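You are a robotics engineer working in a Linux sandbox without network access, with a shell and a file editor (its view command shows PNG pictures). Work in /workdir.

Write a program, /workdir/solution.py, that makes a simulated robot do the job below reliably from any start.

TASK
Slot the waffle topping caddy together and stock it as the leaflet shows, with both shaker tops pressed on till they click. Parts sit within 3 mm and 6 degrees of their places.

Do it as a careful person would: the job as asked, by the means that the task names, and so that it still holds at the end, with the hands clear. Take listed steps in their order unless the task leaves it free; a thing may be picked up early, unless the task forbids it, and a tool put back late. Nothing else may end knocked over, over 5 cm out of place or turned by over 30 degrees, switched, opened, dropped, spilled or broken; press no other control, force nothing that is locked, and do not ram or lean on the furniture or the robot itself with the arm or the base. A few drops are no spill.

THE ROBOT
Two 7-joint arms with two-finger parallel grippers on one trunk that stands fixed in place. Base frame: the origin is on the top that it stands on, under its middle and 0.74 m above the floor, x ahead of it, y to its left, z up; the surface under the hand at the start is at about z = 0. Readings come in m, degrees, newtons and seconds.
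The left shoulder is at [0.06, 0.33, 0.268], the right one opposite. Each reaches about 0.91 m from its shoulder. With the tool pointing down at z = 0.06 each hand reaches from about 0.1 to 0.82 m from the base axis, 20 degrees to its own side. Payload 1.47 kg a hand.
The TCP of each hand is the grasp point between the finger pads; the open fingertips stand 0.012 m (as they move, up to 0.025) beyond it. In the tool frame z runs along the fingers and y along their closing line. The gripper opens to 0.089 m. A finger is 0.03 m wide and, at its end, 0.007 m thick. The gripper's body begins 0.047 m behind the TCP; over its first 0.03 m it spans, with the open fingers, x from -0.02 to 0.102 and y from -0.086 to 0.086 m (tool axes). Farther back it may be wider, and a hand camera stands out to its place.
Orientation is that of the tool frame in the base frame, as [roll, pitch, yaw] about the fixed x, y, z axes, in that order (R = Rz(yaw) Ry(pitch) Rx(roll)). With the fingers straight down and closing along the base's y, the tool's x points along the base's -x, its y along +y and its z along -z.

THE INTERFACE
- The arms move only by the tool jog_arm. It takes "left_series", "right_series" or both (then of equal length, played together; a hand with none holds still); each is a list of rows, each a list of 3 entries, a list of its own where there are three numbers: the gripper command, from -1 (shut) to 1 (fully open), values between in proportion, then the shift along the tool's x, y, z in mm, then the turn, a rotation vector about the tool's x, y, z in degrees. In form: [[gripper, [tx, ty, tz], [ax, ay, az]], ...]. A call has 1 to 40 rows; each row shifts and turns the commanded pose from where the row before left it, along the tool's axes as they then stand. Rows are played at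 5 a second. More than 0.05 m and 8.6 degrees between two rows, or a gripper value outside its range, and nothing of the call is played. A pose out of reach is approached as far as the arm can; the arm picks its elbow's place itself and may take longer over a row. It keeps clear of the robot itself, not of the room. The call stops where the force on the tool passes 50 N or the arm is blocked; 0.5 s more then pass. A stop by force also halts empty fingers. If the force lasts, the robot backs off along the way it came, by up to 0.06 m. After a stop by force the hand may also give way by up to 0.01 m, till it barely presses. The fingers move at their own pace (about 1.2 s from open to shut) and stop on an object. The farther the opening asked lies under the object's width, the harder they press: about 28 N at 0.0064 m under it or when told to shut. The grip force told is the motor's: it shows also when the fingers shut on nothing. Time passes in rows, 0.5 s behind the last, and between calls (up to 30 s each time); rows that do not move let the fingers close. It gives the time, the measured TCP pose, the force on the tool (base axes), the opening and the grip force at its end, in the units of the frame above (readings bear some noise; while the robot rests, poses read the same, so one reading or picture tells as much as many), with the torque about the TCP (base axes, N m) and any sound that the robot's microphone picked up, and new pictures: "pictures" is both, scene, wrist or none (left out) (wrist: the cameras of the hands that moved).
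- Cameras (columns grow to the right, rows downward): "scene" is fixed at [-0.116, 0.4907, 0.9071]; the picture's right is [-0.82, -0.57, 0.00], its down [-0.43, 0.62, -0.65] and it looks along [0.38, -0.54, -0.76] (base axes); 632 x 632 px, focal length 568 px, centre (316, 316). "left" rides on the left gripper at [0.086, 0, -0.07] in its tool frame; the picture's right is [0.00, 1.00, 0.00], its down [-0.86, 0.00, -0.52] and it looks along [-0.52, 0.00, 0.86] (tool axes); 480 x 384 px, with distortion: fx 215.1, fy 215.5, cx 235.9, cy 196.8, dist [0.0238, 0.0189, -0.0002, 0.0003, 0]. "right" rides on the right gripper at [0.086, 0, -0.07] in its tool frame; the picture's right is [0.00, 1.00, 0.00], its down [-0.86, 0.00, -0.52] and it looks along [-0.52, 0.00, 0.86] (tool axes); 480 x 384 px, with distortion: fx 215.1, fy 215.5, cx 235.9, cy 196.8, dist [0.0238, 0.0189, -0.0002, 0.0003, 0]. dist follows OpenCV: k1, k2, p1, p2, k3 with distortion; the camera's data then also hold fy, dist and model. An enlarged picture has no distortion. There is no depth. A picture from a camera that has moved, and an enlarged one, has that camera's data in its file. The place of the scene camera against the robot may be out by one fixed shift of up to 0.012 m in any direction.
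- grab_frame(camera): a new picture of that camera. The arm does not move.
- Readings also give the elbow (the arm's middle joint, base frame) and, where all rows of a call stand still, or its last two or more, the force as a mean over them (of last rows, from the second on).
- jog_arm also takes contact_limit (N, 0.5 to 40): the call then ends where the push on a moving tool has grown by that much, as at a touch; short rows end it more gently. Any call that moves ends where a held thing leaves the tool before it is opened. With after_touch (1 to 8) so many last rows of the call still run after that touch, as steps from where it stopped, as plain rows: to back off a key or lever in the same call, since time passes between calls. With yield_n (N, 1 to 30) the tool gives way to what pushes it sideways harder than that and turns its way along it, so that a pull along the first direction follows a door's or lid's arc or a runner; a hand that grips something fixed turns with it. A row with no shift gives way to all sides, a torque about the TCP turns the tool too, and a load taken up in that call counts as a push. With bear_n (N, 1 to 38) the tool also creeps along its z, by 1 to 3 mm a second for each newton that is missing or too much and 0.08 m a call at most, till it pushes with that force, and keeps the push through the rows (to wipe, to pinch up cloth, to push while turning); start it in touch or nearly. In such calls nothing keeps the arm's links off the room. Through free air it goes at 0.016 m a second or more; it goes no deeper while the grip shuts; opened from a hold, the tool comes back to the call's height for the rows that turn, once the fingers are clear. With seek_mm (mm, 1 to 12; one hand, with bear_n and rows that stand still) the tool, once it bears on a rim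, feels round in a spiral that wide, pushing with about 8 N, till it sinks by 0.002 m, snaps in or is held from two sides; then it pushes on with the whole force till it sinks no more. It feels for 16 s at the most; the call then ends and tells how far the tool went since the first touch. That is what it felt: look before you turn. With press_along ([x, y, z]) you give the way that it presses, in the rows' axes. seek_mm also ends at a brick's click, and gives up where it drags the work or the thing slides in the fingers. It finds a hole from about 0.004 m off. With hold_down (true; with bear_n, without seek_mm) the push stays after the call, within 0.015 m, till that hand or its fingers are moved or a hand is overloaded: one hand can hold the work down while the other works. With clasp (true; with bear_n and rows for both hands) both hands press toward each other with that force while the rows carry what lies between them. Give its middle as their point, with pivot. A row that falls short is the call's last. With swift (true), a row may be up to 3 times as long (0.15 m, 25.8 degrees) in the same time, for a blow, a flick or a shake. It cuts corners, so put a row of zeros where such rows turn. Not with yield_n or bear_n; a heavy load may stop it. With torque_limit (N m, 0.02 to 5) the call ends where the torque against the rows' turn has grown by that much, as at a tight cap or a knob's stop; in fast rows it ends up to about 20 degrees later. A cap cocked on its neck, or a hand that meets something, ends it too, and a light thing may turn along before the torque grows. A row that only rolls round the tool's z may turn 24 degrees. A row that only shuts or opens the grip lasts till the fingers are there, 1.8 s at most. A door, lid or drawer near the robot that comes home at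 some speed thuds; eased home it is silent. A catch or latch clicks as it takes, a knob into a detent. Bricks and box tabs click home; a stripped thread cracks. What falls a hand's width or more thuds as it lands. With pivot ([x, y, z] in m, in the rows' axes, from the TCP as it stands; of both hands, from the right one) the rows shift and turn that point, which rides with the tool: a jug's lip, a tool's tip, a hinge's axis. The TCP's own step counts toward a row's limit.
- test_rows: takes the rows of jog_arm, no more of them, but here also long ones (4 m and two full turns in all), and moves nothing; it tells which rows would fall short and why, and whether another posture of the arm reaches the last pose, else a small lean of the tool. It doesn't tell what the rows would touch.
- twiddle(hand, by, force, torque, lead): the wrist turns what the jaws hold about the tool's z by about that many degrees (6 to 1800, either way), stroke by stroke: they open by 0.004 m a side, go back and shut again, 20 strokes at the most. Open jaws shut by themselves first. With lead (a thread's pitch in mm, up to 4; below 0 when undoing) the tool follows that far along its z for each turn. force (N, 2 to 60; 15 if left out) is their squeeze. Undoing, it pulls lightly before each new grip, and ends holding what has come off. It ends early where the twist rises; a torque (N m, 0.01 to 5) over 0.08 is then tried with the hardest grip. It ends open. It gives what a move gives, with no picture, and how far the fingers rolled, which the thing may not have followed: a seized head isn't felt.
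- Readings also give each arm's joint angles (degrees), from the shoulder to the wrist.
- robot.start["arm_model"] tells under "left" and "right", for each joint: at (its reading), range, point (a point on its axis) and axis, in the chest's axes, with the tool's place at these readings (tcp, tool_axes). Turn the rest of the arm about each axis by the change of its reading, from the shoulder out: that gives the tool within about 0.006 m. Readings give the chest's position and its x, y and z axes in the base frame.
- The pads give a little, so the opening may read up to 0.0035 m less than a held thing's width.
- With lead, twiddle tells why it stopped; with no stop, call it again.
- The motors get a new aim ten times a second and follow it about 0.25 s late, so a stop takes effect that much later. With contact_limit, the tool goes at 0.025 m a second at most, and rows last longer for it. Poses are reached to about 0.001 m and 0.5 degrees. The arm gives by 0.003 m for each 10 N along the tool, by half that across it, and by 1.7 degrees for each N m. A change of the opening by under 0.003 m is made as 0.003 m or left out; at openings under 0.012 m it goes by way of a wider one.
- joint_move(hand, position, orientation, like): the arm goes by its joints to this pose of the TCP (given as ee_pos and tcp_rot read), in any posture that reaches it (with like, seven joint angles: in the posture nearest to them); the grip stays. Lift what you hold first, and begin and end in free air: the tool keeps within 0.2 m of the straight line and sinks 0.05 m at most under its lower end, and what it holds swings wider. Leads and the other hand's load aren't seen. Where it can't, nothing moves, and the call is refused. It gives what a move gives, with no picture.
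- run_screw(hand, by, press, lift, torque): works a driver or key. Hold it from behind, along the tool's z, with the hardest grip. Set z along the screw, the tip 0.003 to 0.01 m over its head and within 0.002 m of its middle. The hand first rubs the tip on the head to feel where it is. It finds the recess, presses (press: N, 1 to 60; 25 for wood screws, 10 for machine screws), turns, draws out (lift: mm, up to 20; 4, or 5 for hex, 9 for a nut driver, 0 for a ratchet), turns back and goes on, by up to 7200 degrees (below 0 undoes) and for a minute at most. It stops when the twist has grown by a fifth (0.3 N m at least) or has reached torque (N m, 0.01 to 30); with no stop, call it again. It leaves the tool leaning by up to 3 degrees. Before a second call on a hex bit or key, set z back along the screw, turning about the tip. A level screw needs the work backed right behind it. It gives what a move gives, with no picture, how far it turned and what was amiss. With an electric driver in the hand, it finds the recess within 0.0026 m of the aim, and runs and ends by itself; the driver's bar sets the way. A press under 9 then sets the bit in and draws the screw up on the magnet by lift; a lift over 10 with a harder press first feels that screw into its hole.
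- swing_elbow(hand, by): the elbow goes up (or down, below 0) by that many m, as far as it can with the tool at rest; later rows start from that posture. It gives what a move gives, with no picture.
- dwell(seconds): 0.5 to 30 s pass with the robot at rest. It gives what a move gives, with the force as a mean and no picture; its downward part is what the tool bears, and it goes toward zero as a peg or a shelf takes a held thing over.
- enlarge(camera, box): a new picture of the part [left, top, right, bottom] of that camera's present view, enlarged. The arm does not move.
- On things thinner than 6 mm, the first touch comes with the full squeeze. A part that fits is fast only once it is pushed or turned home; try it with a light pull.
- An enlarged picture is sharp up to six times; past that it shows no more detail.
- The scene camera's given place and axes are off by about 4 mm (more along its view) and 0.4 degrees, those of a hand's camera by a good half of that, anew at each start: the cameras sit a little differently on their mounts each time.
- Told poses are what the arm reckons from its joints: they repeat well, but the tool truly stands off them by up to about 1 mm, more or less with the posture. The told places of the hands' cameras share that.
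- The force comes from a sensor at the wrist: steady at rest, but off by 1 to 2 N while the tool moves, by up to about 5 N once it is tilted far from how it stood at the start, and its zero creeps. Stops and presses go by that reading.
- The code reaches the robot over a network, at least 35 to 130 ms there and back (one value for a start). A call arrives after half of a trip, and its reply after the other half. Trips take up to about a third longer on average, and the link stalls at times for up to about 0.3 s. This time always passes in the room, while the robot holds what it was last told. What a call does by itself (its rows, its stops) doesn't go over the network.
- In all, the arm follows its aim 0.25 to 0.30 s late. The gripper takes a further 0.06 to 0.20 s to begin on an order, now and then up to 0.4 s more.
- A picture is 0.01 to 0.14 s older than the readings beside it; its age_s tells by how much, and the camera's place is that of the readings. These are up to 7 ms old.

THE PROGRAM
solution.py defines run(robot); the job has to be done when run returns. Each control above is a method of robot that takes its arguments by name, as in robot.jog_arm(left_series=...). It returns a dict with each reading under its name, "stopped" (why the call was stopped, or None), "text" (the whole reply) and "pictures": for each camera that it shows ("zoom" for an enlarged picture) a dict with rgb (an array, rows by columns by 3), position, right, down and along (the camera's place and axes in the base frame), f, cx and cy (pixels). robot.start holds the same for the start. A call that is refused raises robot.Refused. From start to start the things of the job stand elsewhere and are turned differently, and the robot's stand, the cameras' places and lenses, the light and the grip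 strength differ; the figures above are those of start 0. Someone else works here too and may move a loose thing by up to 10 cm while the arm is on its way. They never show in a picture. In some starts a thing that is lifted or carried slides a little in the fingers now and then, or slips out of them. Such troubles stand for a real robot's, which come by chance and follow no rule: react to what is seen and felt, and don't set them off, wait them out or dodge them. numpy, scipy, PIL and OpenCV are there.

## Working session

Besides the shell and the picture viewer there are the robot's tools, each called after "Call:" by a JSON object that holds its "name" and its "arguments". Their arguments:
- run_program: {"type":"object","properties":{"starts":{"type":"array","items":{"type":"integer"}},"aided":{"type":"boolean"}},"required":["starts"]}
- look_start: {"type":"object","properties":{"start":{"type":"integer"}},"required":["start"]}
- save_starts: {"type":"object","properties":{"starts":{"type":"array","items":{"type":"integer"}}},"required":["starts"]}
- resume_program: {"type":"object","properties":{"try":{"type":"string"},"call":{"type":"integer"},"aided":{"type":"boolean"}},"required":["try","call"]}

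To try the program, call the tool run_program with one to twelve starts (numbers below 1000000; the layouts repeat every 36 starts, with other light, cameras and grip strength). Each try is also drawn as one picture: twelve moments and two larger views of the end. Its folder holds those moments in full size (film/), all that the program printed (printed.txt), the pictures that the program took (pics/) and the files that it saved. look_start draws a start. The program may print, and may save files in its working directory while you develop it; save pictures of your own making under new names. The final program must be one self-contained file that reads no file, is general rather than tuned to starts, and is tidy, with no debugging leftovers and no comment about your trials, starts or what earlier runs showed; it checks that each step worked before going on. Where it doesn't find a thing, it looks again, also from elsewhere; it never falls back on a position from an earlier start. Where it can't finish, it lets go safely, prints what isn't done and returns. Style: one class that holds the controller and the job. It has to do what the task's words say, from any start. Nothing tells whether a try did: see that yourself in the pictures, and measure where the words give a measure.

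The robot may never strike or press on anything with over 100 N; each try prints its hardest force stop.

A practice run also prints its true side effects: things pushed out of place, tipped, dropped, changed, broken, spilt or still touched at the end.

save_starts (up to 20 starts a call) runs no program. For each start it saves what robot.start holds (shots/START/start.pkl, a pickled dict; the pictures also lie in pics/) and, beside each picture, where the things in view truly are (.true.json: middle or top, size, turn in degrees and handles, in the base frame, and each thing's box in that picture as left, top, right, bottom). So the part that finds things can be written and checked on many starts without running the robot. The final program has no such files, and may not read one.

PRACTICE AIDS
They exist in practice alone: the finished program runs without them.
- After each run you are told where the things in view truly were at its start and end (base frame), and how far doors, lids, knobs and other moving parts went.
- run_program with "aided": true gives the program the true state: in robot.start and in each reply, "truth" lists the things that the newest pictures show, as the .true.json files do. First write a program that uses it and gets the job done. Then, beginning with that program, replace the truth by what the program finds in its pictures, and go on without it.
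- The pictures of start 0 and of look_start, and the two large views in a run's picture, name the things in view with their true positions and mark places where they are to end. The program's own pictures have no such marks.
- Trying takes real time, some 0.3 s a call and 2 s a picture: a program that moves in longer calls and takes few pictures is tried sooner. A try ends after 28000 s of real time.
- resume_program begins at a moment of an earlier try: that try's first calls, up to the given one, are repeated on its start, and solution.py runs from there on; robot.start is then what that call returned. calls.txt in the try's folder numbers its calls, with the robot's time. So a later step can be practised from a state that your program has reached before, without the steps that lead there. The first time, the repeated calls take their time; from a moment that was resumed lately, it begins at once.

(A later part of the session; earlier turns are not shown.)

View /workdir/tmp/m0.png

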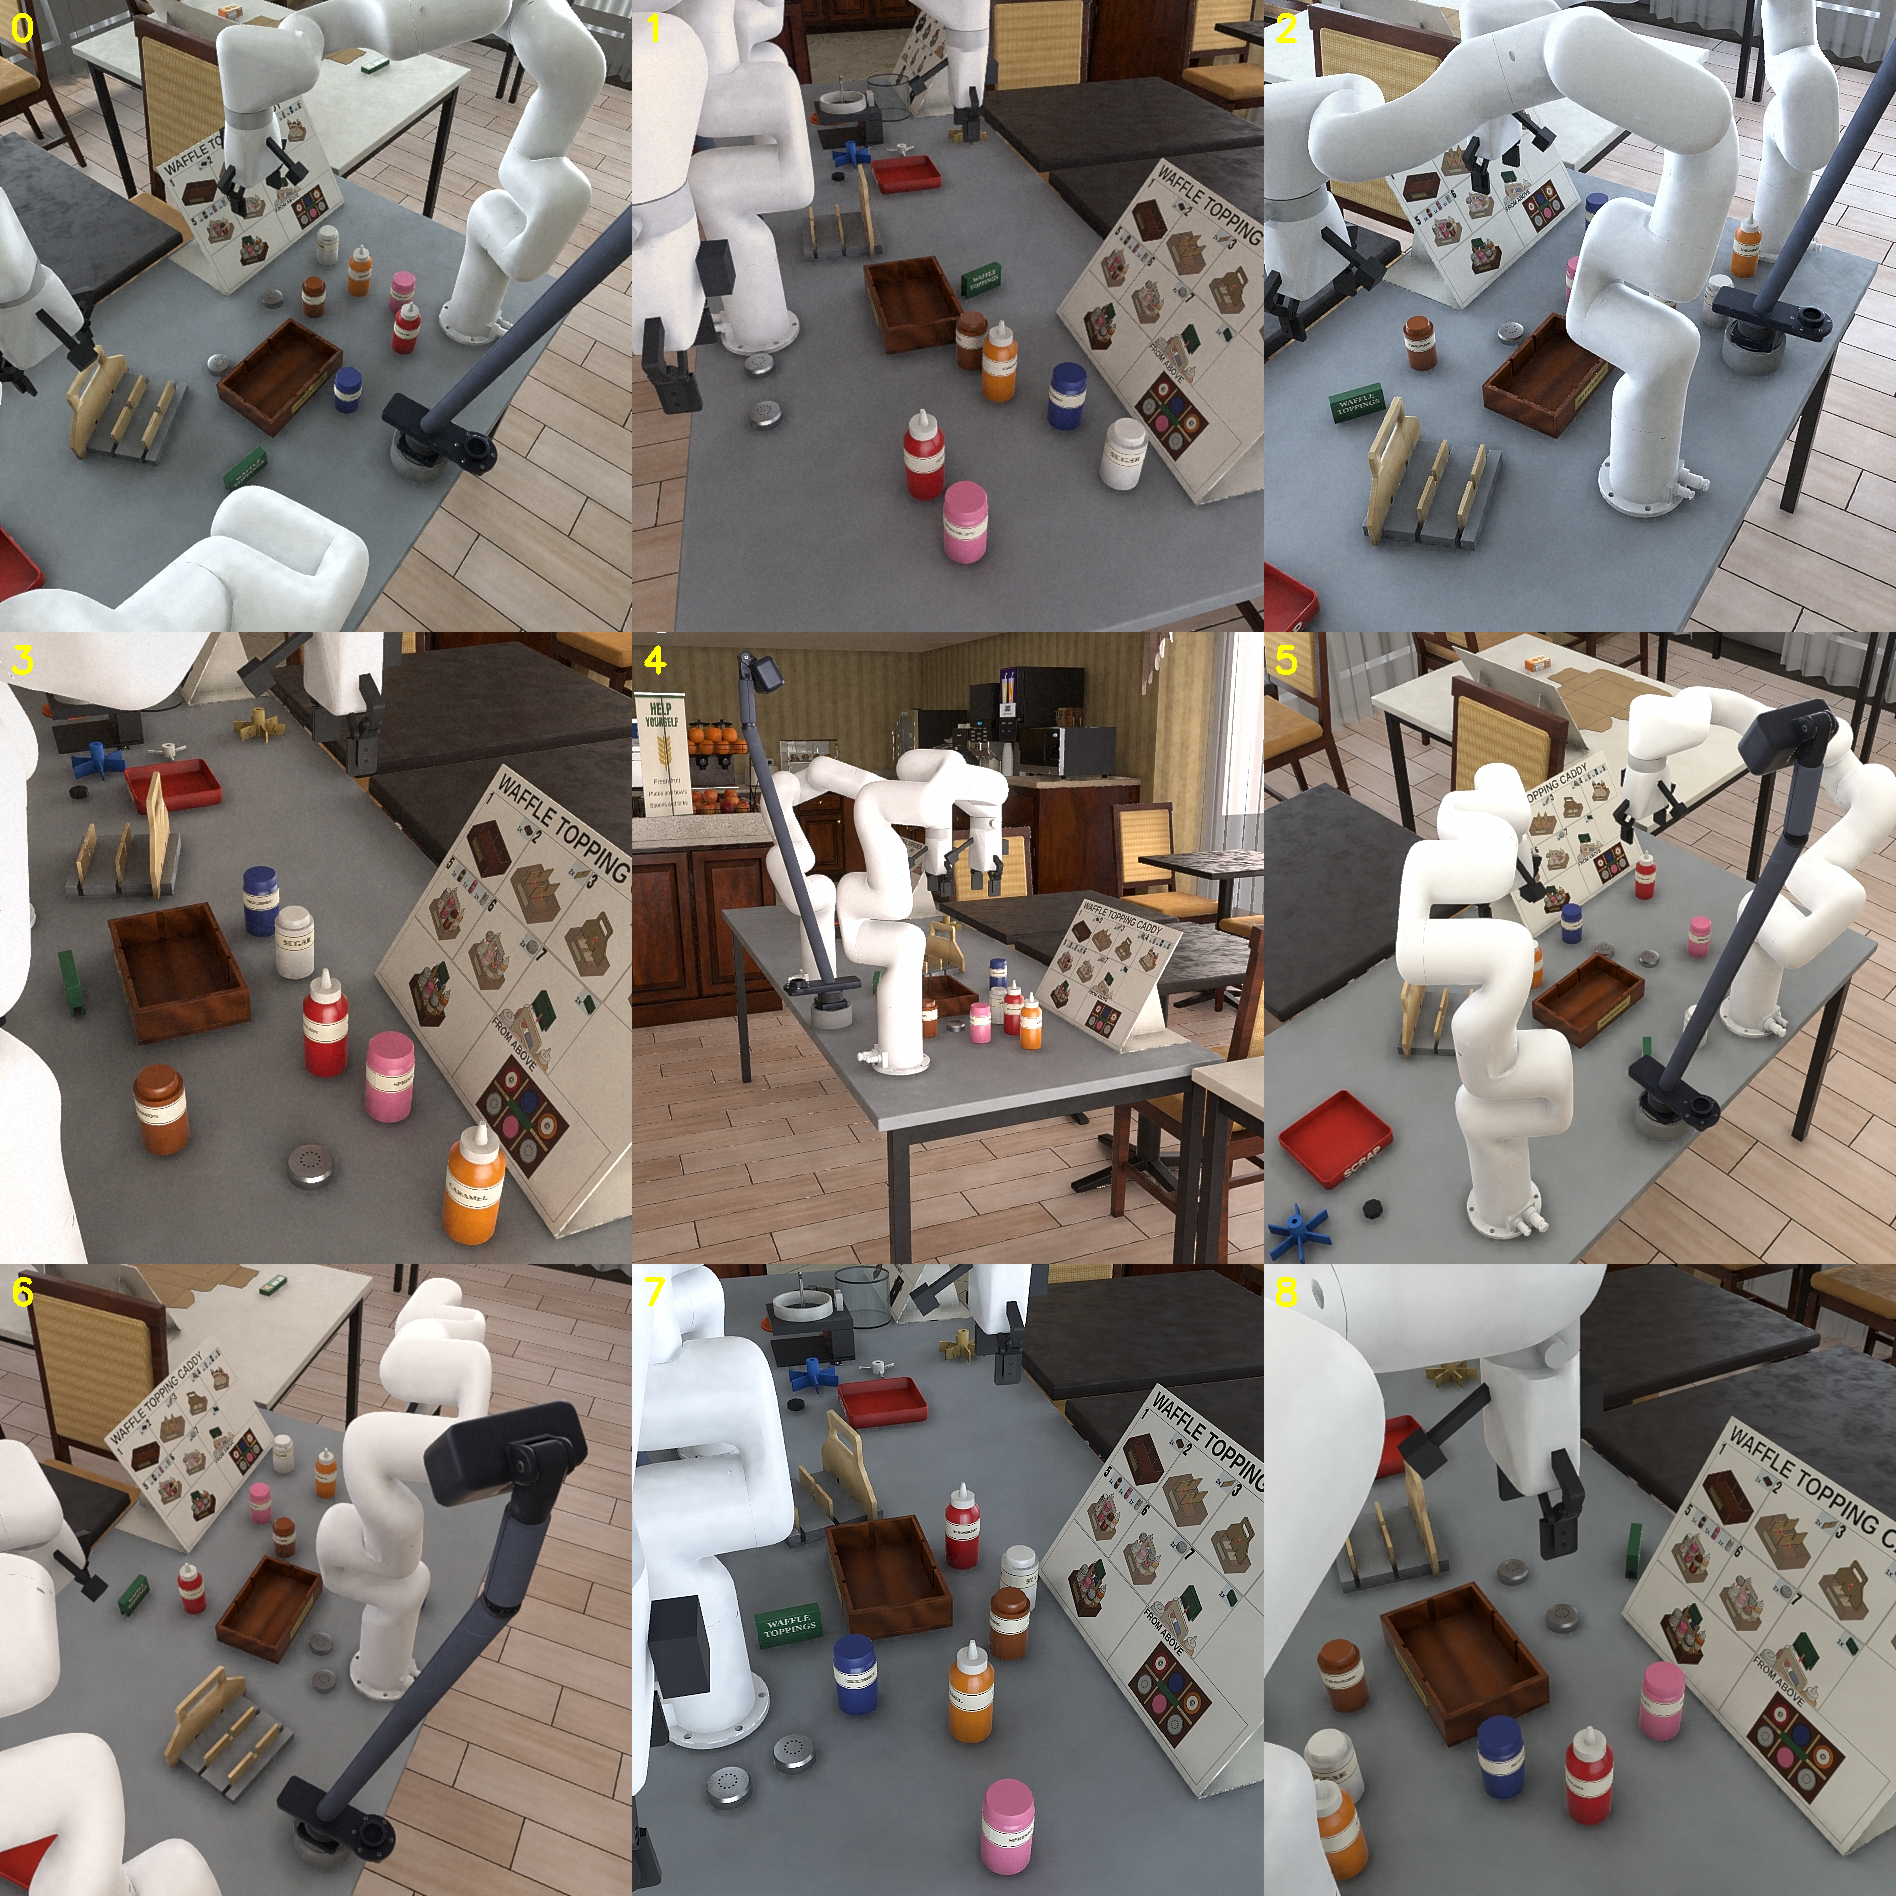

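View /workdir/tmp/m1.png

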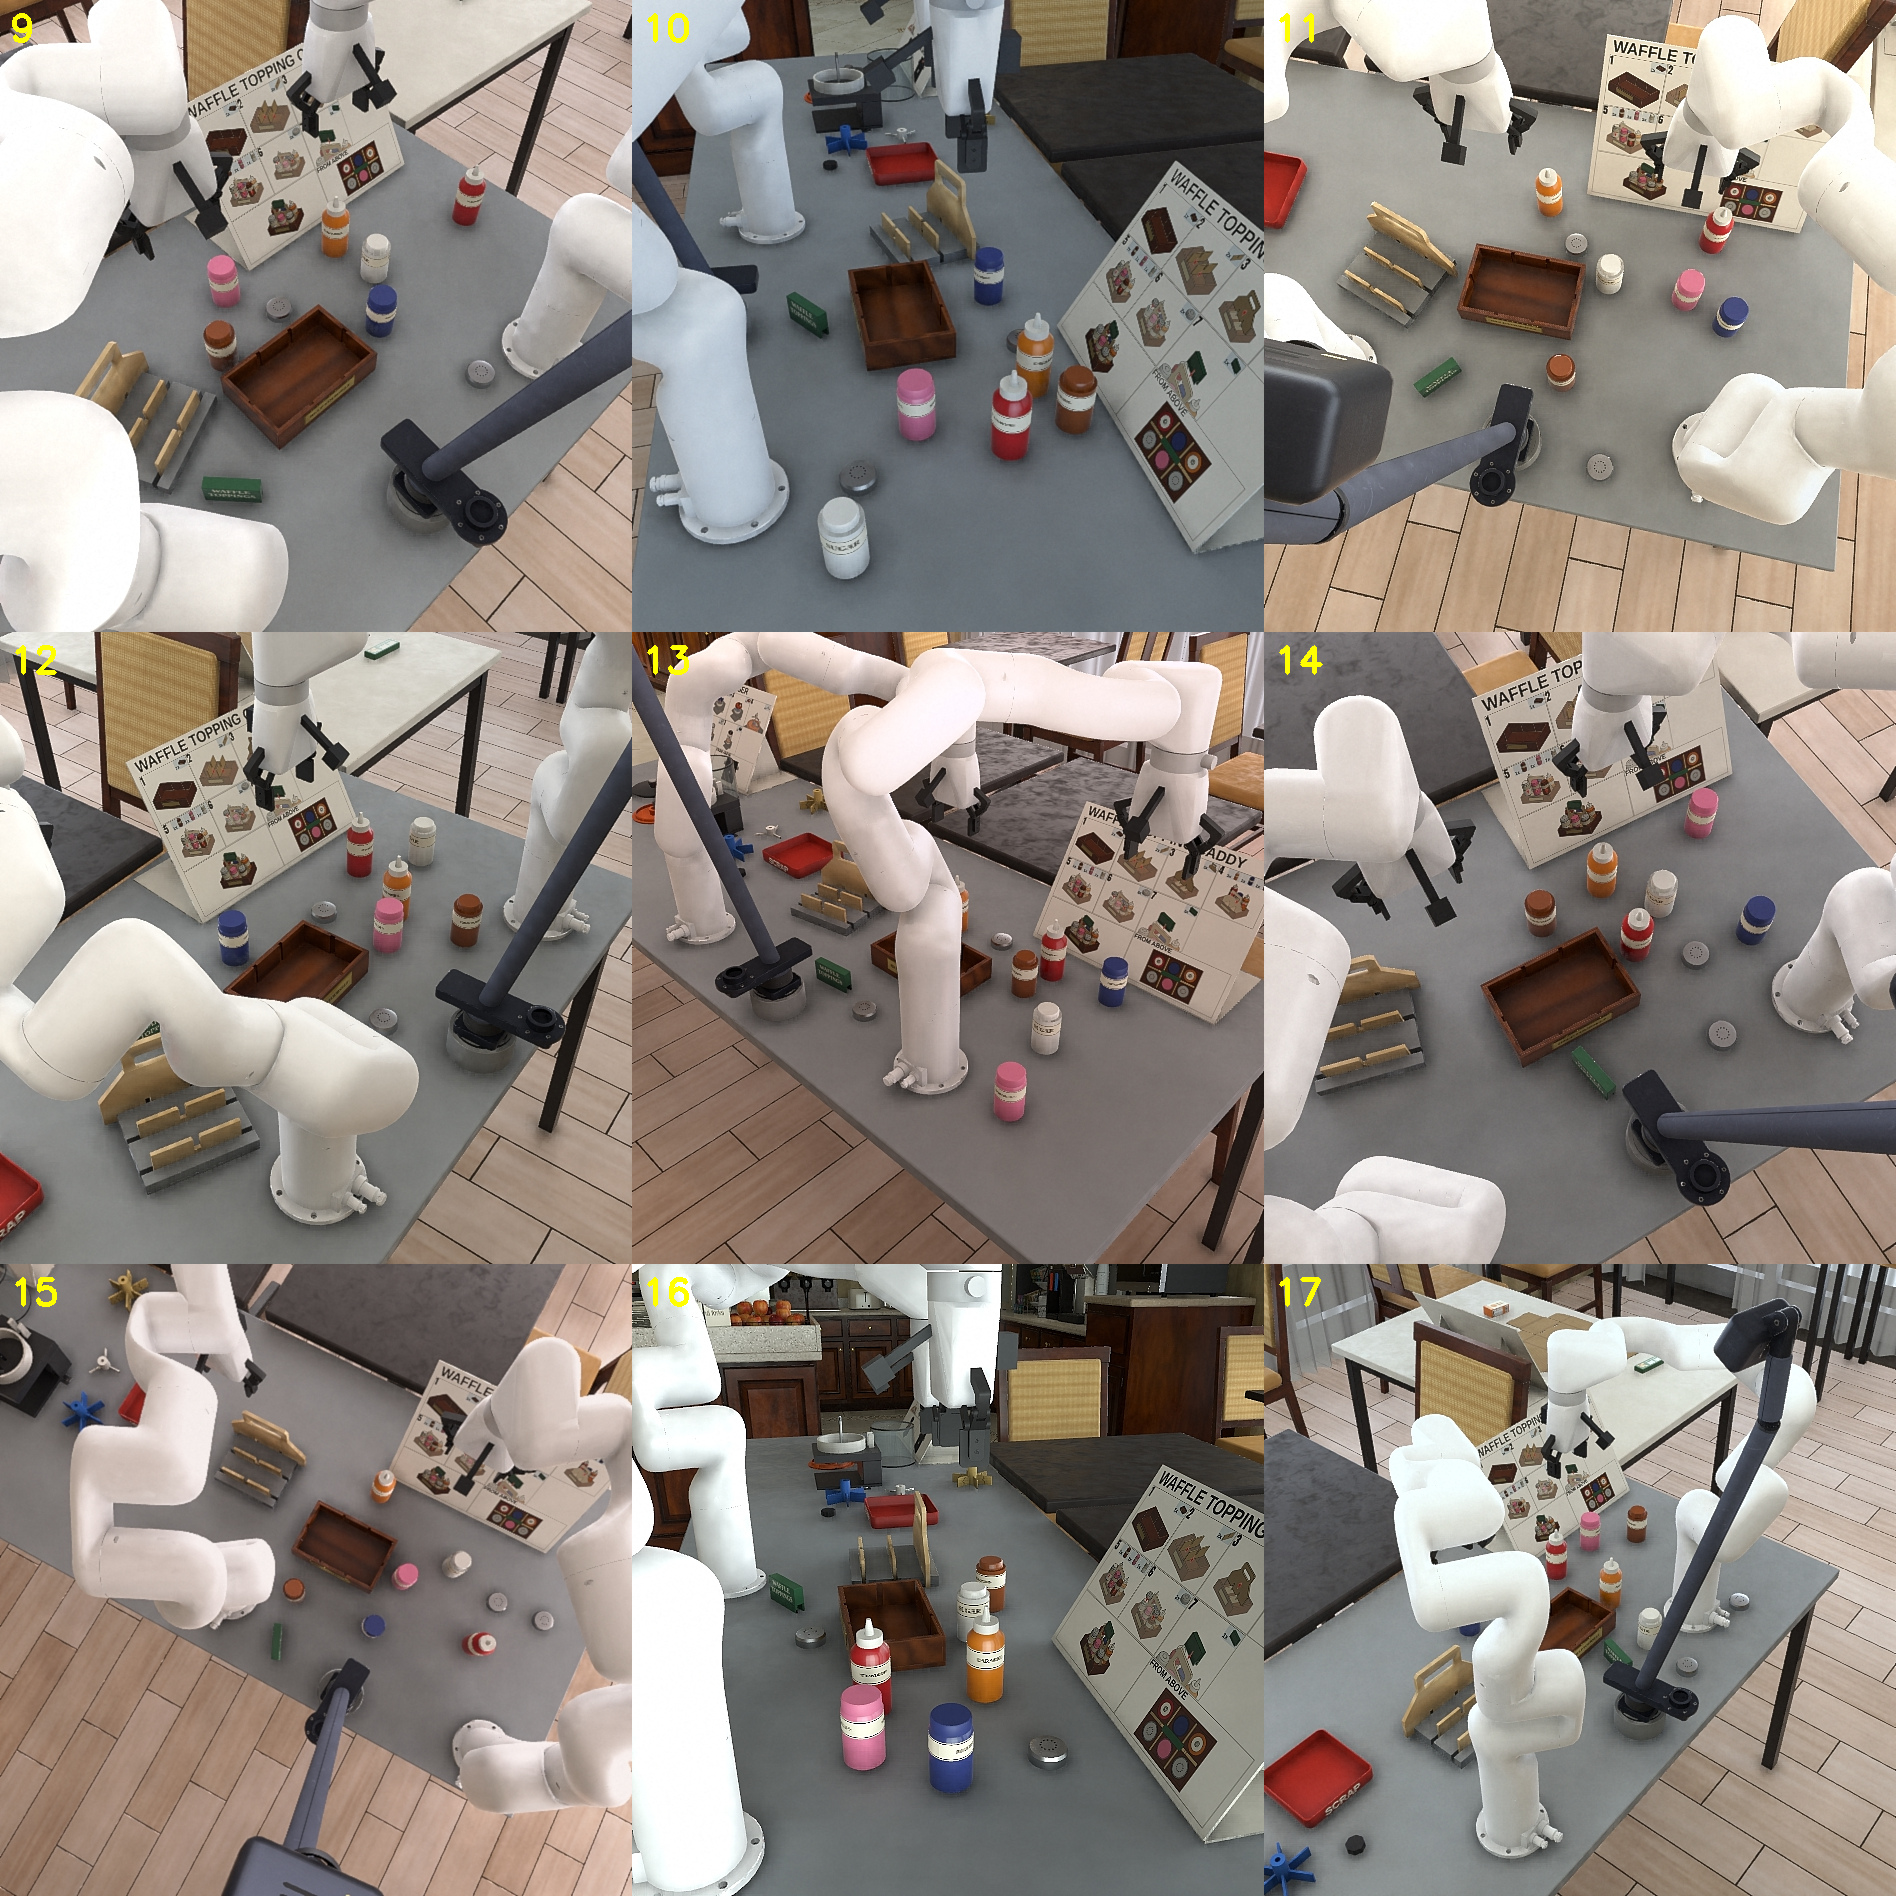

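```bash
cd /workdir; cat > dev/lay.py <<'E'
import pickle, numpy as np, cv2, json, glob
from PIL import Image
def truth(s):
    T={}
    for f in glob.glob(f'shots/{s}/pics/*.true.json'):
        for t in json.load(open(f))['things']:
            T[(t['name'],tuple(t['centre']))]=t
    return list(T.values())
if __name__=='__main__':
  ims=[]
  col={'sugar':(255,255,255),'cinna':(160,80,30),'straw':(255,0,0),'caram':(255,160,0),'sprin':(255,120,200),'blueb':(50,50,255),'shake':(180,180,180),'toppi':(0,200,0)}
  for s in range(36):
    d=pickle.load(open(f'shots/{s}/start.pkl','rb'))
    im=np.full((230,390,3),40,np.uint8)
    P=lambda x,y:(int(195-y*220),int(195-x*220))
    T=truth(s)
    for t in T:
        c=t['centre'];a=np.radians(t['yaw']);sx,sy=t['size'][:2]
        k=col.get(t['name'][:5],(220,200,120))
        if abs(sx-sy)<.002 and sx<.06: cv2.circle(im,P(*c[:2]),5,k,-1)
        else:
            R=np.array([[np.cos(a),-np.sin(a)],[np.sin(a),np.cos(a)]])
            cv2.polylines(im,[np.array([P(*(R@[i*sx/2,j*sy/2]+c[:2])) for i,j in[(1,1),(1,-1),(-1,-1),(-1,1)]])],True,k,1)
    for y in(.33,-.33): cv2.circle(im,P(.06,y),14,(255,255,255),1)
    cv2.circle(im,P(0,0),10,(100,100,255),1)
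    for h in('left','right'): cv2.drawMarker(im,P(*d[h+'_ee_pos'][:2]),(0,255,255),cv2.MARKER_CROSS,8)
    cv2.putText(im,f'{s} n={len(T)}',(5,20),0,.6,(255,255,0),1)
    im[0]=255;im[:,0]=255
    ims.append(im)
    g=lambda n:[ (t['centre'],t['yaw']) for t in T if t['name']==n]
    print(s,'base',g('caddy base'),'rest',g('divider rest'),'leaf',g('leaflet'),'sign',g('toppings sign'),d['left_ee_pos'][2],d['right_ee_pos'][2])
  Image.fromarray(np.vstack([np.hstack(ims[i*4:i*4+4]) for i in range(9)])).save('tmp/lay.png')
E
python3 dev/lay.py
cat > solution.py <<'E'
import numpy as np
from PIL import Image
def run(robot):
    print([m for m in dir(robot) if not m.startswith('_')])
    r=robot.enlarge(camera='scene',box=[420,130,632,342]); print(r['text']); print({k:v for k,v in r['pictures']['zoom'].items() if k!='rgb'}, r['pictures']['zoom']['rgb'].shape)
    r=robot.joint_move(hand='right',position=[0.36,-0.3,0.30],orientation=[180,-25,0])
    print(r['text'])
    r=robot.grab_frame(camera='right')
    print(r['text'])
    for b in ([0,0,480,384],[60,0,260,160],[220,0,420,160],[60,120,260,280],[220,120,420,280]):
        r=robot.enlarge(camera='right',box=b); print(r['text']); print({k:v for k,v in r['pictures']['zoom'].items() if k!='rgb'}, r['pictures']['zoom']['rgb'].shape)
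E
```

```text
0 base [([0.289, 0.014, 0.024], -93.0)] rest [([0.459, 0.235, 0.011], -67.0)] leaf [([0.6, -0.309, 0.133], -94.0)] sign [([0.221, 0.202, 0.022], 80.0)] 0.2802 0.2811
1 base [([0.316, -0.316, 0.024], -84.0)] rest [([0.201, -0.024, 0.011], -87.0)] leaf [] sign [([0.447, -0.266, 0.022], 27.0)] 0.2257 0.258
2 base [([0.266, 0.203, 0.024], -94.0)] rest [([0.311, 0.481, 0.011], -73.0)] leaf [([0.578, -0.101, 0.133], -94.0)] sign [([0.508, 0.396, 0.022], -130.0)] 0.2994 0.2466
3 base [([0.273, 0.101, 0.024], -92.0)] rest [([0.267, 0.414, 0.011], -108.0)] leaf [([0.599, -0.188, 0.133], -92.0)] sign [([0.148, 0.12, 0.022], -90.0)] 0.3165 0.3133
4 base [([0.301, 0.024, 0.024], -91.0)] rest [([0.393, 0.33, 0.011], -74.0)] leaf [([0.628, -0.264, 0.133], -91.0)] sign [([0.192, 0.214, 0.022], -112.0)] 0.2542 0.3216
5 base [([0.31, -0.103, 0.024], -85.0)] rest [([0.473, 0.156, 0.011], -46.0)] leaf [([0.668, -0.351, 0.133], -85.0)] sign [([0.112, -0.071, 0.022], -46.0)] 0.3017 0.3047
6 base [] rest [([0.222, -0.06, 0.011], -98.0)] leaf [] sign [([0.576, -0.231, 0.022], 96.0)] 0.318 0.2827
7 base [([0.291, -0.145, 0.024], -88.0)] rest [([0.219, 0.08, 0.011], -73.0)] leaf [([0.62, -0.354, 0.133], -84.0)] sign [([0.155, -0.224, 0.022], 6.0)] 0.2931 0.328
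8 base [([0.305, -0.018, 0.024], -84.0)] rest [([0.281, 0.273, 0.011], -95.0)] leaf [([0.646, -0.212, 0.133], -85.0)] sign [([0.606, 0.089, 0.022], -123.0)] 0.2852 0.3289
9 base [([0.26, 0.015, 0.024], -86.0)] rest [([0.335, 0.246, 0.011], -58.0)] leaf [([0.61, -0.255, 0.133], -85.0)] sign [([0.17, 0.204, 0.022], -132.0)] 0.3105 0.2962
10 base [([0.281, -0.012, 0.024], -84.0)] rest [([0.345, 0.227, 0.011], -72.0)] leaf [([0.64, -0.259, 0.133], -84.0)] sign [([0.138, 0.002, 0.022], -51.0)] 0.3514 0.3542
11 base [([0.266, 0.047, 0.024], -89.0)] rest [([0.256, 0.289, 0.011], -109.0)] leaf [([0.602, -0.23, 0.133], -89.0)] sign [([0.078, 0.152, 0.022], 140.0)] 0.3204 0.2562
12 base [([0.294, 0.063, 0.024], -90.0)] rest [([0.26, 0.369, 0.011], -117.0)] leaf [([0.601, -0.188, 0.133], -96.0)] sign [([0.415, 0.263, 0.022], -103.0)] 0.2887 0.2945
13 base [([0.268, -0.141, 0.024], -93.0)] rest [([0.305, 0.167, 0.011], -82.0)] leaf [([0.587, -0.438, 0.133], -93.0)] sign [([0.111, -0.029, 0.022], -86.0)] 0.2257 0.3554
14 base [([0.26, 0.01, 0.024], -92.0)] rest [([0.371, 0.296, 0.011], -105.0)] leaf [([0.582, -0.282, 0.133], -92.0)] sign [([0.129, 0.033, 0.022], 9.0)] 0.3128 0.2641
15 base [([0.285, 0.164, 0.024], -86.0)] rest [([0.35, 0.445, 0.011], -86.0)] leaf [([0.609, -0.028, 0.133], -85.0)] sign [([0.019, 0.178, 0.022], -152.0)] 0.2797 0.3435
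16 base [([0.306, 0.069, 0.024], -90.0)] rest [([0.351, 0.322, 0.011], -94.0)] leaf [([0.637, -0.214, 0.133], -90.0)] sign [([0.158, 0.222, 0.022], 120.0)] 0.2702 0.3363
17 base [([0.253, -0.101, 0.024], -95.0)] rest [([0.28, 0.197, 0.011], -96.0)] leaf [([0.539, -0.464, 0.133], -95.0)] sign [([0.114, -0.103, 0.022], -24.0)] 0.2923 0.3133
18 base [([0.307, -0.059, 0.024], -88.0)] rest [([0.282, 0.243, 0.011], -95.0)] leaf [([0.652, -0.325, 0.133], -88.0)] sign [([0.17, 0.076, 0.022], 109.0)] 0.3474 0.2158
19 base [([0.297, 0.056, 0.024], -90.0)] rest [([0.38, 0.365, 0.011], -123.0)] leaf [([0.631, -0.224, 0.133], -90.0)] sign [([0.223, 0.332, 0.022], 118.0)] 0.3144 0.3415
20 base [([0.289, 0.033, 0.024], -91.0)] rest [([0.367, 0.308, 0.011], -82.0)] leaf [([0.618, -0.253, 0.133], -91.0)] sign [([0.122, 0.159, 0.022], -147.0)] 0.3069 0.3254
21 base [([0.287, -0.075, 0.024], -94.0)] rest [([0.412, 0.188, 0.011], -106.0)] leaf [([0.599, -0.379, 0.133], -94.0)] sign [([0.069, 0.117, 0.022], 160.0)] 0.353 0.312
22 base [([0.257, 0.062, 0.024], -83.0)] rest [([0.234, 0.355, 0.011], -87.0)] leaf [([0.621, -0.179, 0.133], -83.0)] sign [([0.051, 0.117, 0.022], 93.0)] 0.2577 0.3547
23 base [([0.296, 0.074, 0.024], -85.0)] rest [([0.37, 0.379, 0.011], -76.0)] leaf [([0.638, -0.171, 0.133], -81.0)] sign [([0.148, 0.035, 0.022], 179.0)] 0.3253 0.2883
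24 base [([0.28, -0.082, 0.024], -97.0)] rest [([0.467, 0.181, 0.011], -116.0)] leaf [([0.565, -0.346, 0.133], -100.0)] sign [([0.162, -0.046, 0.022], 53.0)] 0.2484 0.3442
25 base [([0.263, 0.098, 0.024], -91.0)] rest [([0.251, 0.417, 0.011], -122.0)] leaf [([0.589, -0.19, 0.133], -91.0)] sign [([0.399, 0.268, 0.022], 109.0)] 0.2669 0.2896
26 base [([0.308, 0.113, 0.024], -94.0)] rest [([0.383, 0.385, 0.011], -96.0)] leaf [([0.62, -0.191, 0.133], -94.0)] sign [([0.164, 0.2, 0.022], 3.0)] 0.3512 0.2707
27 base [([0.277, 0.163, 0.024], -85.0)] rest [([0.349, 0.471, 0.011], -92.0)] leaf [([0.636, -0.084, 0.133], -85.0)] sign [([0.453, 0.21, 0.022], 7.0)] 0.2499 0.2826
28 base [([0.3, 0.134, 0.024], -92.0)] rest [([0.434, 0.344, 0.011], -96.0)] leaf [([0.623, -0.158, 0.133], -92.0)] sign [([0.083, 0.169, 0.022], 107.0)] 0.3382 0.3074
29 base [([0.293, -0.069, 0.024], -95.0)] rest [([0.245, 0.25, 0.011], -114.0)] leaf [([0.603, -0.376, 0.133], -95.0)] sign [([0.145, -0.125, 0.022], -98.0)] 0.2766 0.3179
30 base [([0.291, 0.142, 0.024], -91.0)] rest [([0.274, 0.383, 0.011], -103.0)] leaf [([0.616, -0.125, 0.133], -90.0)] sign [([0.498, 0.338, 0.022], 50.0)] 0.2701 0.2724
31 base [([0.264, 0.049, 0.024], -87.0)] rest [([0.266, 0.292, 0.011], -89.0)] leaf [([0.609, -0.238, 0.133], -87.0)] sign [([0.066, 0.162, 0.022], -126.0)] 0.2999 0.2802
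32 base [([0.292, -0.043, 0.024], -84.0)] rest [([0.277, 0.278, 0.011], -57.0)] leaf [([0.652, -0.288, 0.133], -84.0)] sign [([0.479, 0.259, 0.022], 129.0)] 0.261 0.2718
33 base [([0.288, 0.001, 0.024], -83.0)] rest [([0.259, 0.245, 0.011], -56.0)] leaf [([0.653, -0.237, 0.133], -83.0)] sign [([0.174, -0.041, 0.022], -47.0)] 0.3537 0.3323
34 base [] rest [([0.232, -0.169, 0.011], -119.0)] leaf [] sign [([0.167, -0.457, 0.022], -27.0)] 0.3056 0.2886
35 base [([0.285, 0.043, 0.024], -95.0)] rest [([0.344, 0.282, 0.011], -61.0)] leaf [([0.589, -0.257, 0.133], -96.0)] sign [([0.16, 0.059, 0.022], 126.0)] 0.2785 0.3364
```

View /workdir/tmp/lay.png

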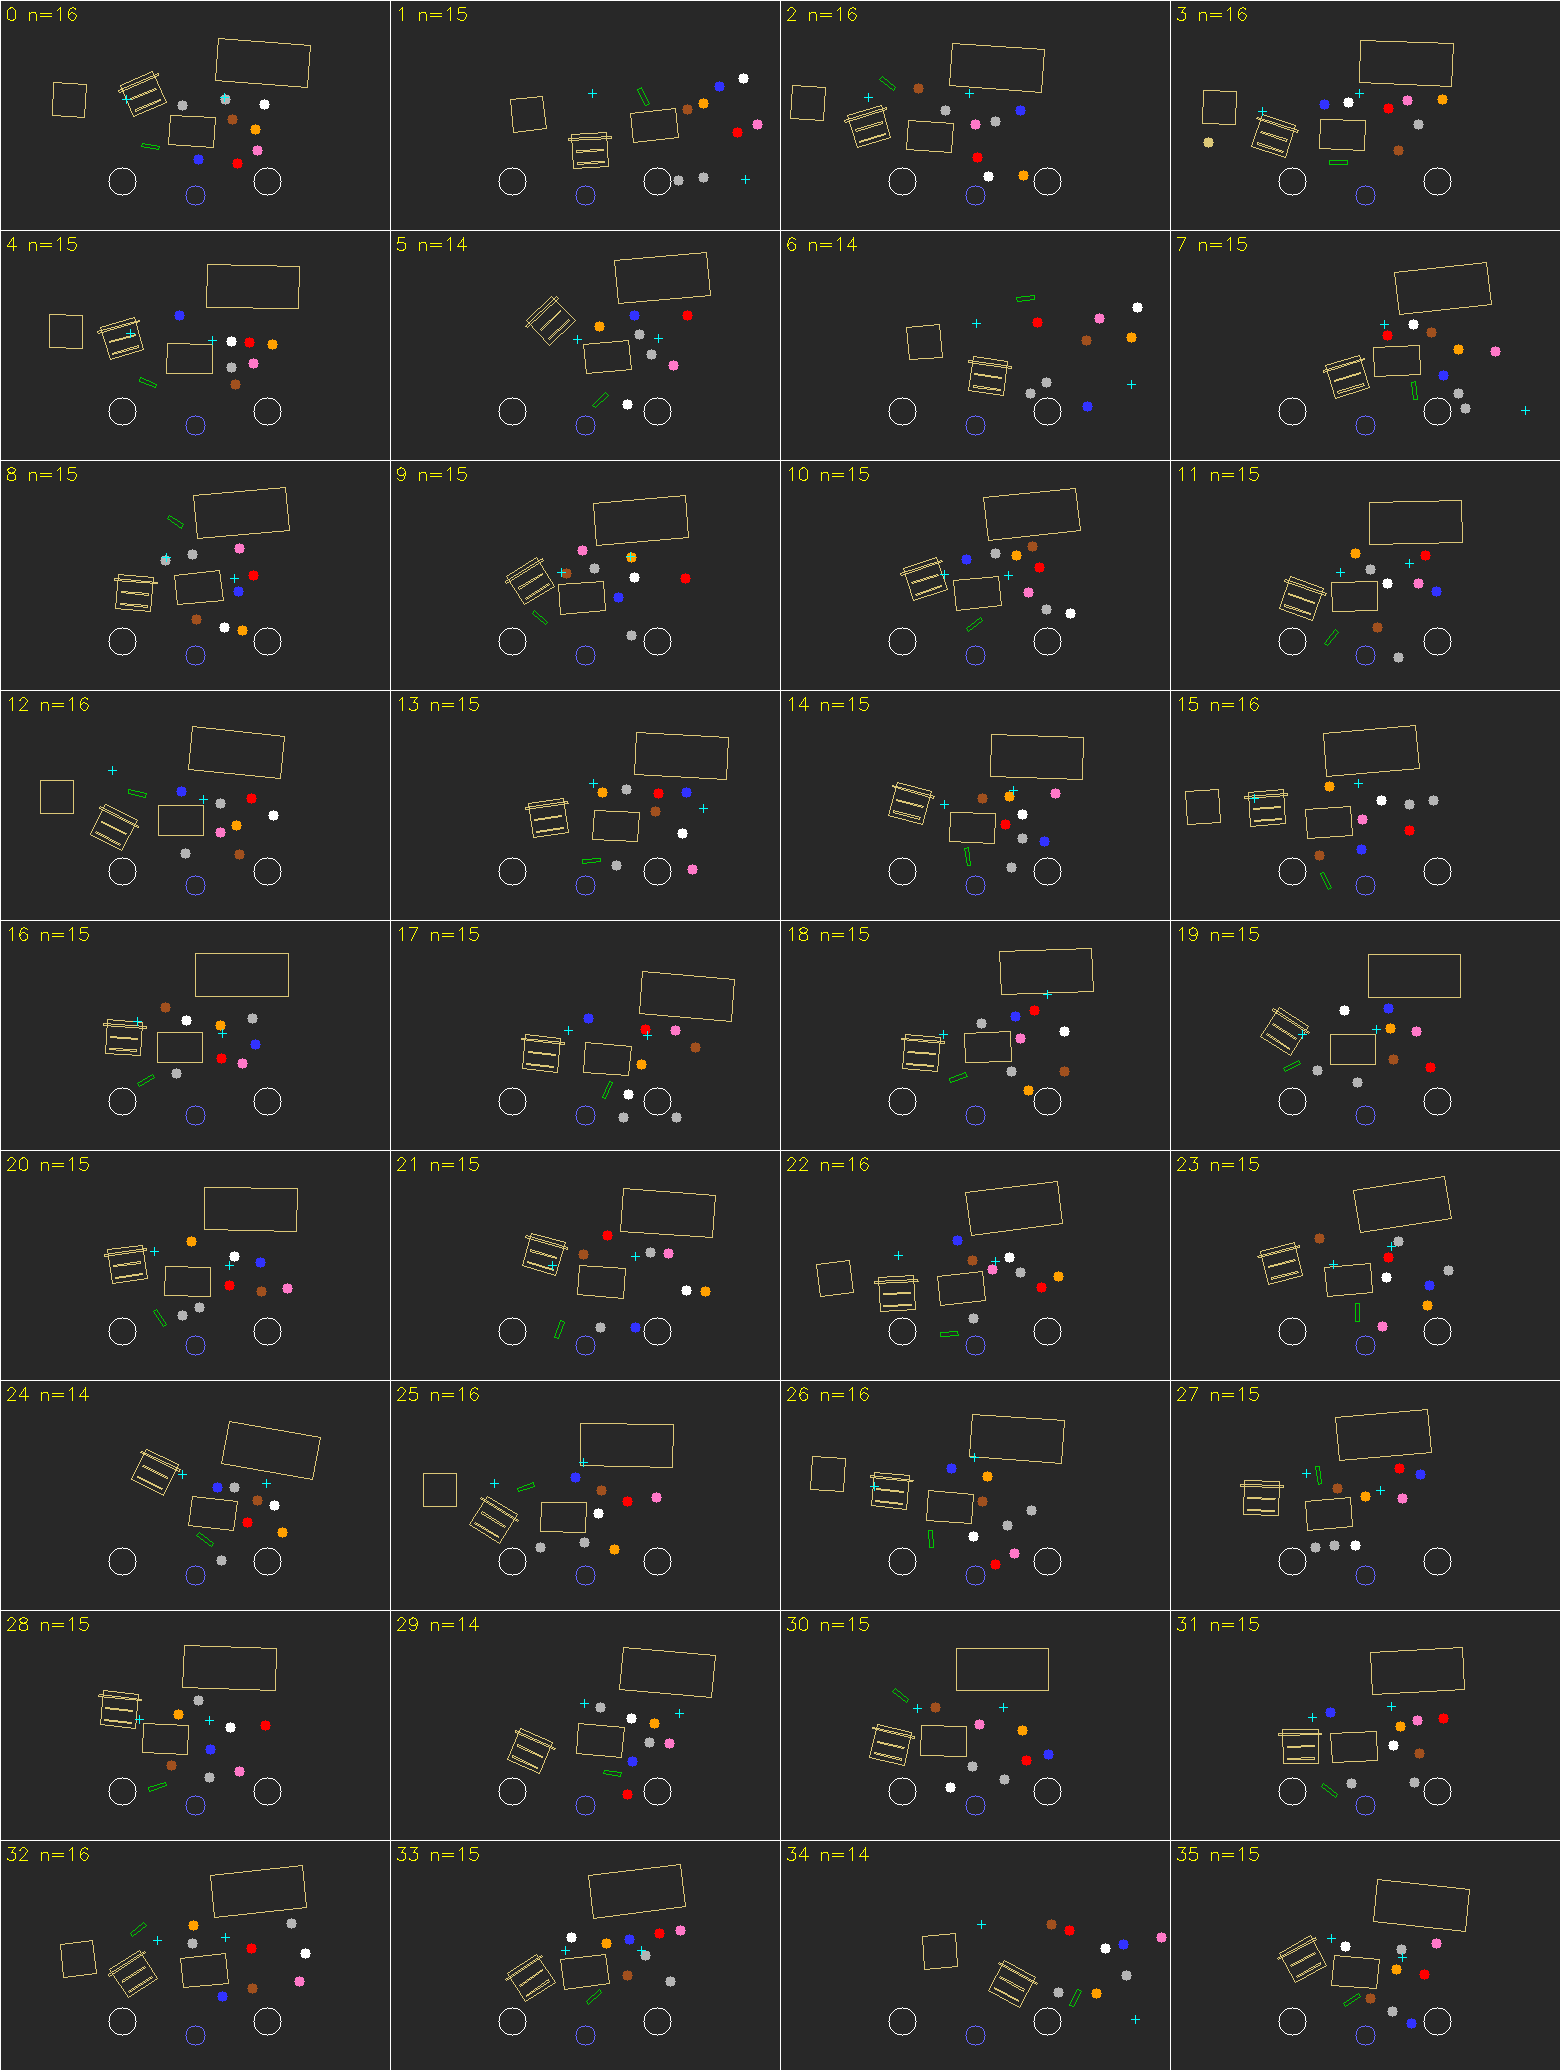

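Call:
{"name": "run_program", "arguments": {"starts": [0]}}

```text
start 0: the program ran to its end; ended at 4 s after 8 calls; force stops 0; side effects: none; picture: runs/004_start0/film.png
truly, at the start (base frame, m): cross divider middle [0.408, 0.213, 0.028], turned -67.0 degrees; cross divider middle [0.459, 0.235, 0.028], turned -67.0 degrees; handle board middle [0.509, 0.256, 0.072], turned -67.0 degrees; toppings sign middle [0.221, 0.202, 0.022], turned 80.0 degrees; sugar shaker middle [0.411, -0.317, 0.043], turned -29.0 degrees; cinnamon shaker middle [0.344, -0.169, 0.043], turned 159.0 degrees; strawberry sauce bottle middle [0.142, -0.195, 0.065], turned 1.0 degrees; caramel sauce bottle middle [0.3, -0.275, 0.065], turned -114.0 degrees; sprinkles jar middle [0.201, -0.283, 0.044], turned -165.0 degrees; blueberry jar middle [0.161, -0.016, 0.044], turned -93.0 degrees; shaker top middle [0.409, 0.058, 0.009], turned -13.0 degrees; shaker top middle [0.432, -0.14, 0.009], turned 33.0 degrees; divider rest middle [0.459, 0.235, 0.011], turned -67.0 degrees; leaflet middle [0.6, -0.309, 0.133], turned -94.0 degrees; caddy base middle [0.289, 0.014, 0.024], turned -93.0 degrees; scrap tray middle [0.433, 0.571, 0.015], turned -93.0 degrees
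truly, at the end (base frame, m): cross divider middle [0.408, 0.213, 0.028], turned -67.0 degrees; cross divider middle [0.459, 0.235, 0.028], turned -67.0 degrees; handle board middle [0.509, 0.256, 0.072], turned -67.0 degrees; toppings sign middle [0.221, 0.202, 0.022], turned 80.0 degrees; sugar shaker middle [0.411, -0.317, 0.043], turned -29.0 degrees; cinnamon shaker middle [0.344, -0.169, 0.043], turned 159.0 degrees; strawberry sauce bottle middle [0.142, -0.195, 0.065], turned 1.0 degrees; caramel sauce bottle middle [0.3, -0.275, 0.065], turned -114.0 degrees; sprinkles jar middle [0.201, -0.283, 0.044], turned -165.0 degrees; blueberry jar middle [0.161, -0.016, 0.044], turned -93.0 degrees; shaker top middle [0.409, 0.058, 0.009], turned -13.0 degrees; shaker top middle [0.432, -0.14, 0.009], turned 33.0 degrees; divider rest middle [0.459, 0.235, 0.011], turned -67.0 degrees; leaflet middle [0.6, -0.309, 0.133], turned -94.0 degrees; scrap tray middle [0.433, 0.571, 0.015], turned -93.0 degrees; caddy base middle [0.289, 0.014, 0.024], turned -93.0 degrees
d cy of its own
{'position': array([-0.116 ,  0.4907,  0.9071]), 'right': array([-0.819 , -0.5738,  0.    ]), 'down': array([-0.4343,  0.6199, -0.6535]), 'along': array([ 0.375 , -0.5352, -0.7569]), 'f': 1693.2, 'cx': -310.0, 'cy': 554.5, 'age_s': 0.11} (632, 632, 3)
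time_s: 3.4
left_ee_pos: [0.4341, 0.3107, 0.2801]
left_tcp_rot: [-179.9, 0.1, -179.9]
left_contact_force: [0.1, 0.0, 0.0]
left_moment: [-0.01, 0.03, 0.0]
left_finger_gap: 0.0887
left_grip_force: 0.1
left_joint angles: [82.6, -49.7, -57.1, 125.3, -39.8, 87.9, -140.6]
left_elbow: [0.077, 0.539, 0.4791]
right_ee_pos: [0.3604, -0.3003, 0.2997]
right_tcp_rot: [-180.0, -25.1, 0.0]
right_contact_force: [-0.2, -0.1, 0.2]
right_moment: [-0.01, -0.02, 0.01]
right_finger_gap: 0.0887
right_grip_force: 0.1
right_joint angles: [-25.1, -63.9, 23.0, 155.6, 28.1, 62.6, -17.9]
right_elbow: [-0.15, -0.2089, 0.4398]
chest position: [-0.0001, -0.0001, 0.268]
chest axes: [[1.0, 0.0, 0.0], [0.0, 1.0, 0.0], [0.0, 0.0, 1.0]]
taken
1.03 times; it has an f, cx and cy of its own
{'position': array([ 0.4078, -0.2998,  0.401 ]), 'right': array([ 1.1e-03, -1.0e+00,  7.0e-04]), 'down': array([-0.9945, -0.001 ,  0.1049]), 'along': array([-1.049e-01, -8.000e-04, -9.945e-01]), 'f': 221.8, 'cx': 236.5, 'cy': 196.2, 'age_s': 0.034} (384, 480, 3)
2.45 times; it has an f, cx and cy of its own
{'position': array([ 0.4078, -0.2997,  0.4009]), 'right': array([ 1.5e-03, -1.0e+00,  8.0e-04]), 'down': array([-0.9945, -0.0014,  0.105 ]), 'along': array([-1.050e-01, -9.000e-04, -9.945e-01]), 'f': 527.0, 'cx': 421.0, 'cy': 466.5, 'age_s': 0.035} (384, 480, 3)
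2.46 times; it has an f, cx and cy of its own
{'position': array([ 0.4078, -0.2997,  0.4009]), 'right': array([ 1.8e-03, -1.0e+00,  9.0e-04]), 'down': array([-0.9945, -0.0016,  0.105 ]), 'along': array([-0.105 , -0.001 , -0.9945]), 'f': 529.4, 'cx': 38.9, 'cy': 468.5, 'age_s': 0.048} (384, 480, 3)
2.41 times; it has an f, cx and cy of its own
{'position': array([ 0.4078, -0.2997,  0.4009]), 'right': array([ 1.9e-03, -1.0e+00,  9.0e-04]), 'down': array([-0.9945, -0.0018,  0.105 ]), 'along': array([-0.105 , -0.0011, -0.9945]), 'f': 519.4, 'cx': 418.6, 'cy': 184.2, 'age_s': 0.028} (384, 480, 3)
2.41 times; it has an f, cx and cy of its own
{'position': array([ 0.4078, -0.2996,  0.4009]), 'right': array([ 2.1e-03, -1.0e+00,  9.0e-04]), 'down': array([-0.9945, -0.0019,  0.105 ]), 'along': array([-0.105 , -0.0011, -0.9945]), 'f': 519.0, 'cx': 42.6, 'cy': 184.2, 'age_s': 0.029} (384, 480, 3)
```

```bash
cd /workdir; ls runs/004_start0 runs/004_start0/*/; head -5 runs/004_start0/printed.txt; cat runs/004_start0/calls.txt | cut -c1-200
```

```text
runs/004_start0:
calls.txt
film
film.png
pics
printed.txt
solution.py

runs/004_start0/film/:
00_0s.png
01_0s.png
02_0s.png
03_0s.png
04_0s.png
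05_0s.png
06_4s.png
07_4s.png
08_4s.png
09_4s.png
10_4s.png
11_4s.png

runs/004_start0/pics/:
000_left.json
000_left.png
000_right.json
000_right.png
000_scene.json
000_scene.png
001_zoom.json
001_zoom.png
003_right.json
003_right.png
004_zoom.json
004_zoom.png
005_zoom.json
005_zoom.png
006_zoom.json
006_zoom.png
007_zoom.json
007_zoom.png
008_zoom.json
008_zoom.png
['Refused', 'start']
2.98 times; it has an f, cx and cy of its own
{'position': array([-0.116 ,  0.4907,  0.9071]), 'right': array([-0.819 , -0.5738,  0.    ]), 'down': array([-0.4343,  0.6199, -0.6535]), 'along': array([ 0.375 , -0.5352, -0.7569]), 'f': 1693.2, 'cx': -310.0, 'cy': 554.5, 'age_s': 0.11} (632, 632, 3)
time_s: 3.4
left_ee_pos: [0.4341, 0.3107, 0.2801]
1 0.1 s enlarge
2 3.4 s joint_move
3 3.5 s grab_frame
4 3.6 s enlarge
5 3.7 s enlarge
6 3.8 s enlarge
7 3.9 s enlarge
8 4.0 s enlarge
```

View /workdir/runs/004_start0/film.png

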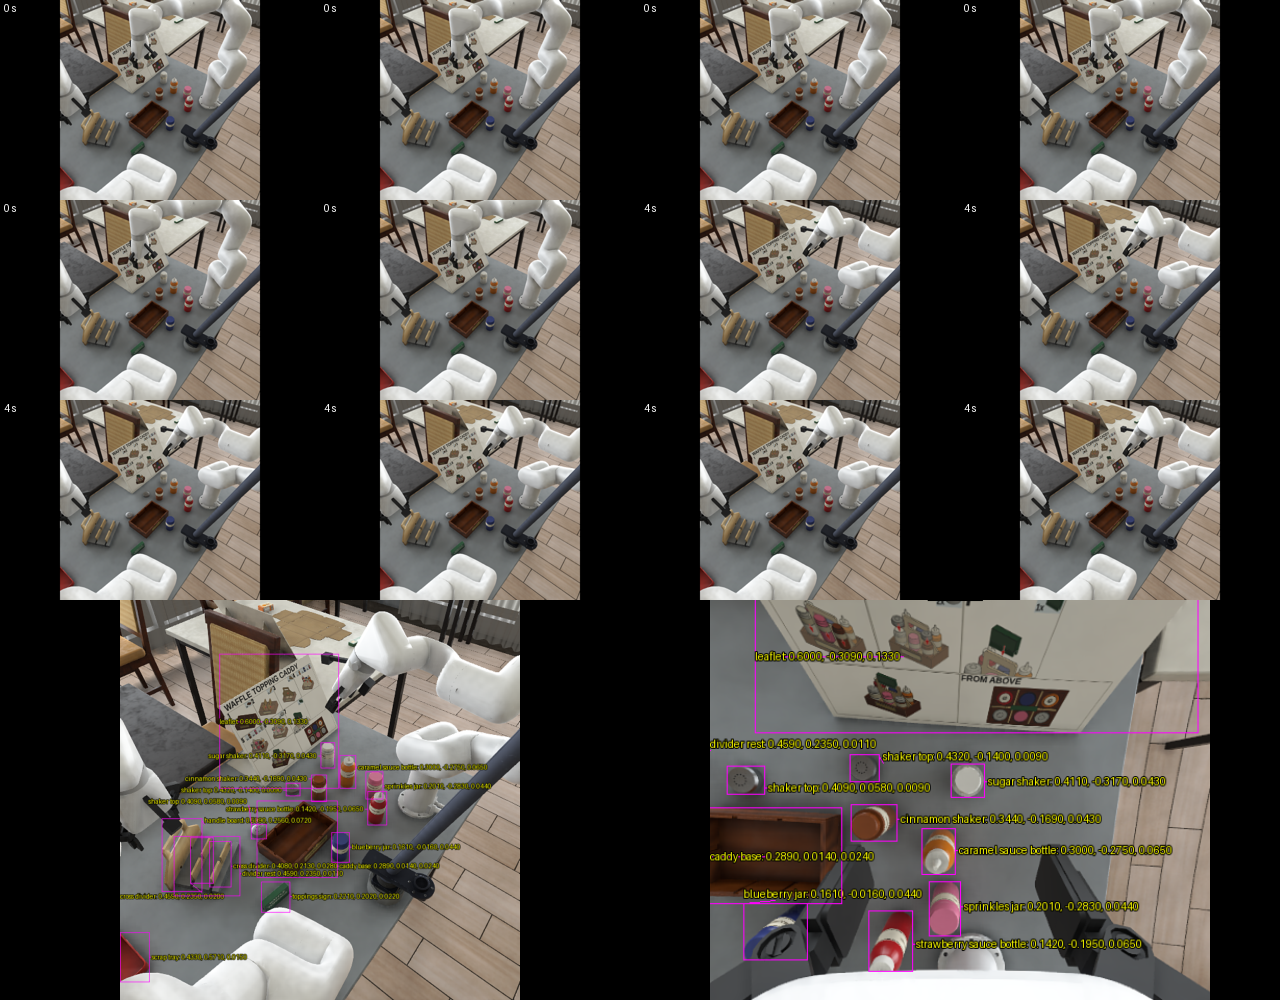

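```bash
cd /workdir; cat > solution.py <<'E'
import numpy as np
from PIL import Image
from scipy.spatial.transform import Rotation as Ro
def proj(p,X):
    d=np.array(X)-p['position']; z=d@p['along']
    return p['cx']+p['f']*(d@p['right'])/z, p['cy']+p['f']*(d@p['down'])/z, z
def run(robot):
    def zoom(h,p,X,r):
        u,v,z=proj(p,X); s=max(p['f']*r/z,32)
        b=[int(max(0,u-s*1.25)),int(max(0,v-s)),int(min(480,u+s*1.25)),int(min(384,v+s))]
        return robot.enlarge(camera=h,box=b)
    r=robot.joint_move(hand='right',position=[0.42,-0.3,0.30],orientation=[180,15,180])
    p=robot.grab_frame(camera='right')['pictures']['right']
    for y in (-0.155,-0.255,-0.355,-0.455):
        for (x,z) in ((0.615,0.19),(0.57,0.115)):
            zoom('right',p,[x+(y+.3)*0.07,y,z],0.055)
    for y in (-0.22,-0.41): zoom('right',p,[0.525+(y+.3)*0.07,y,0.04],0.06)
E
```

```text
(no output)
```

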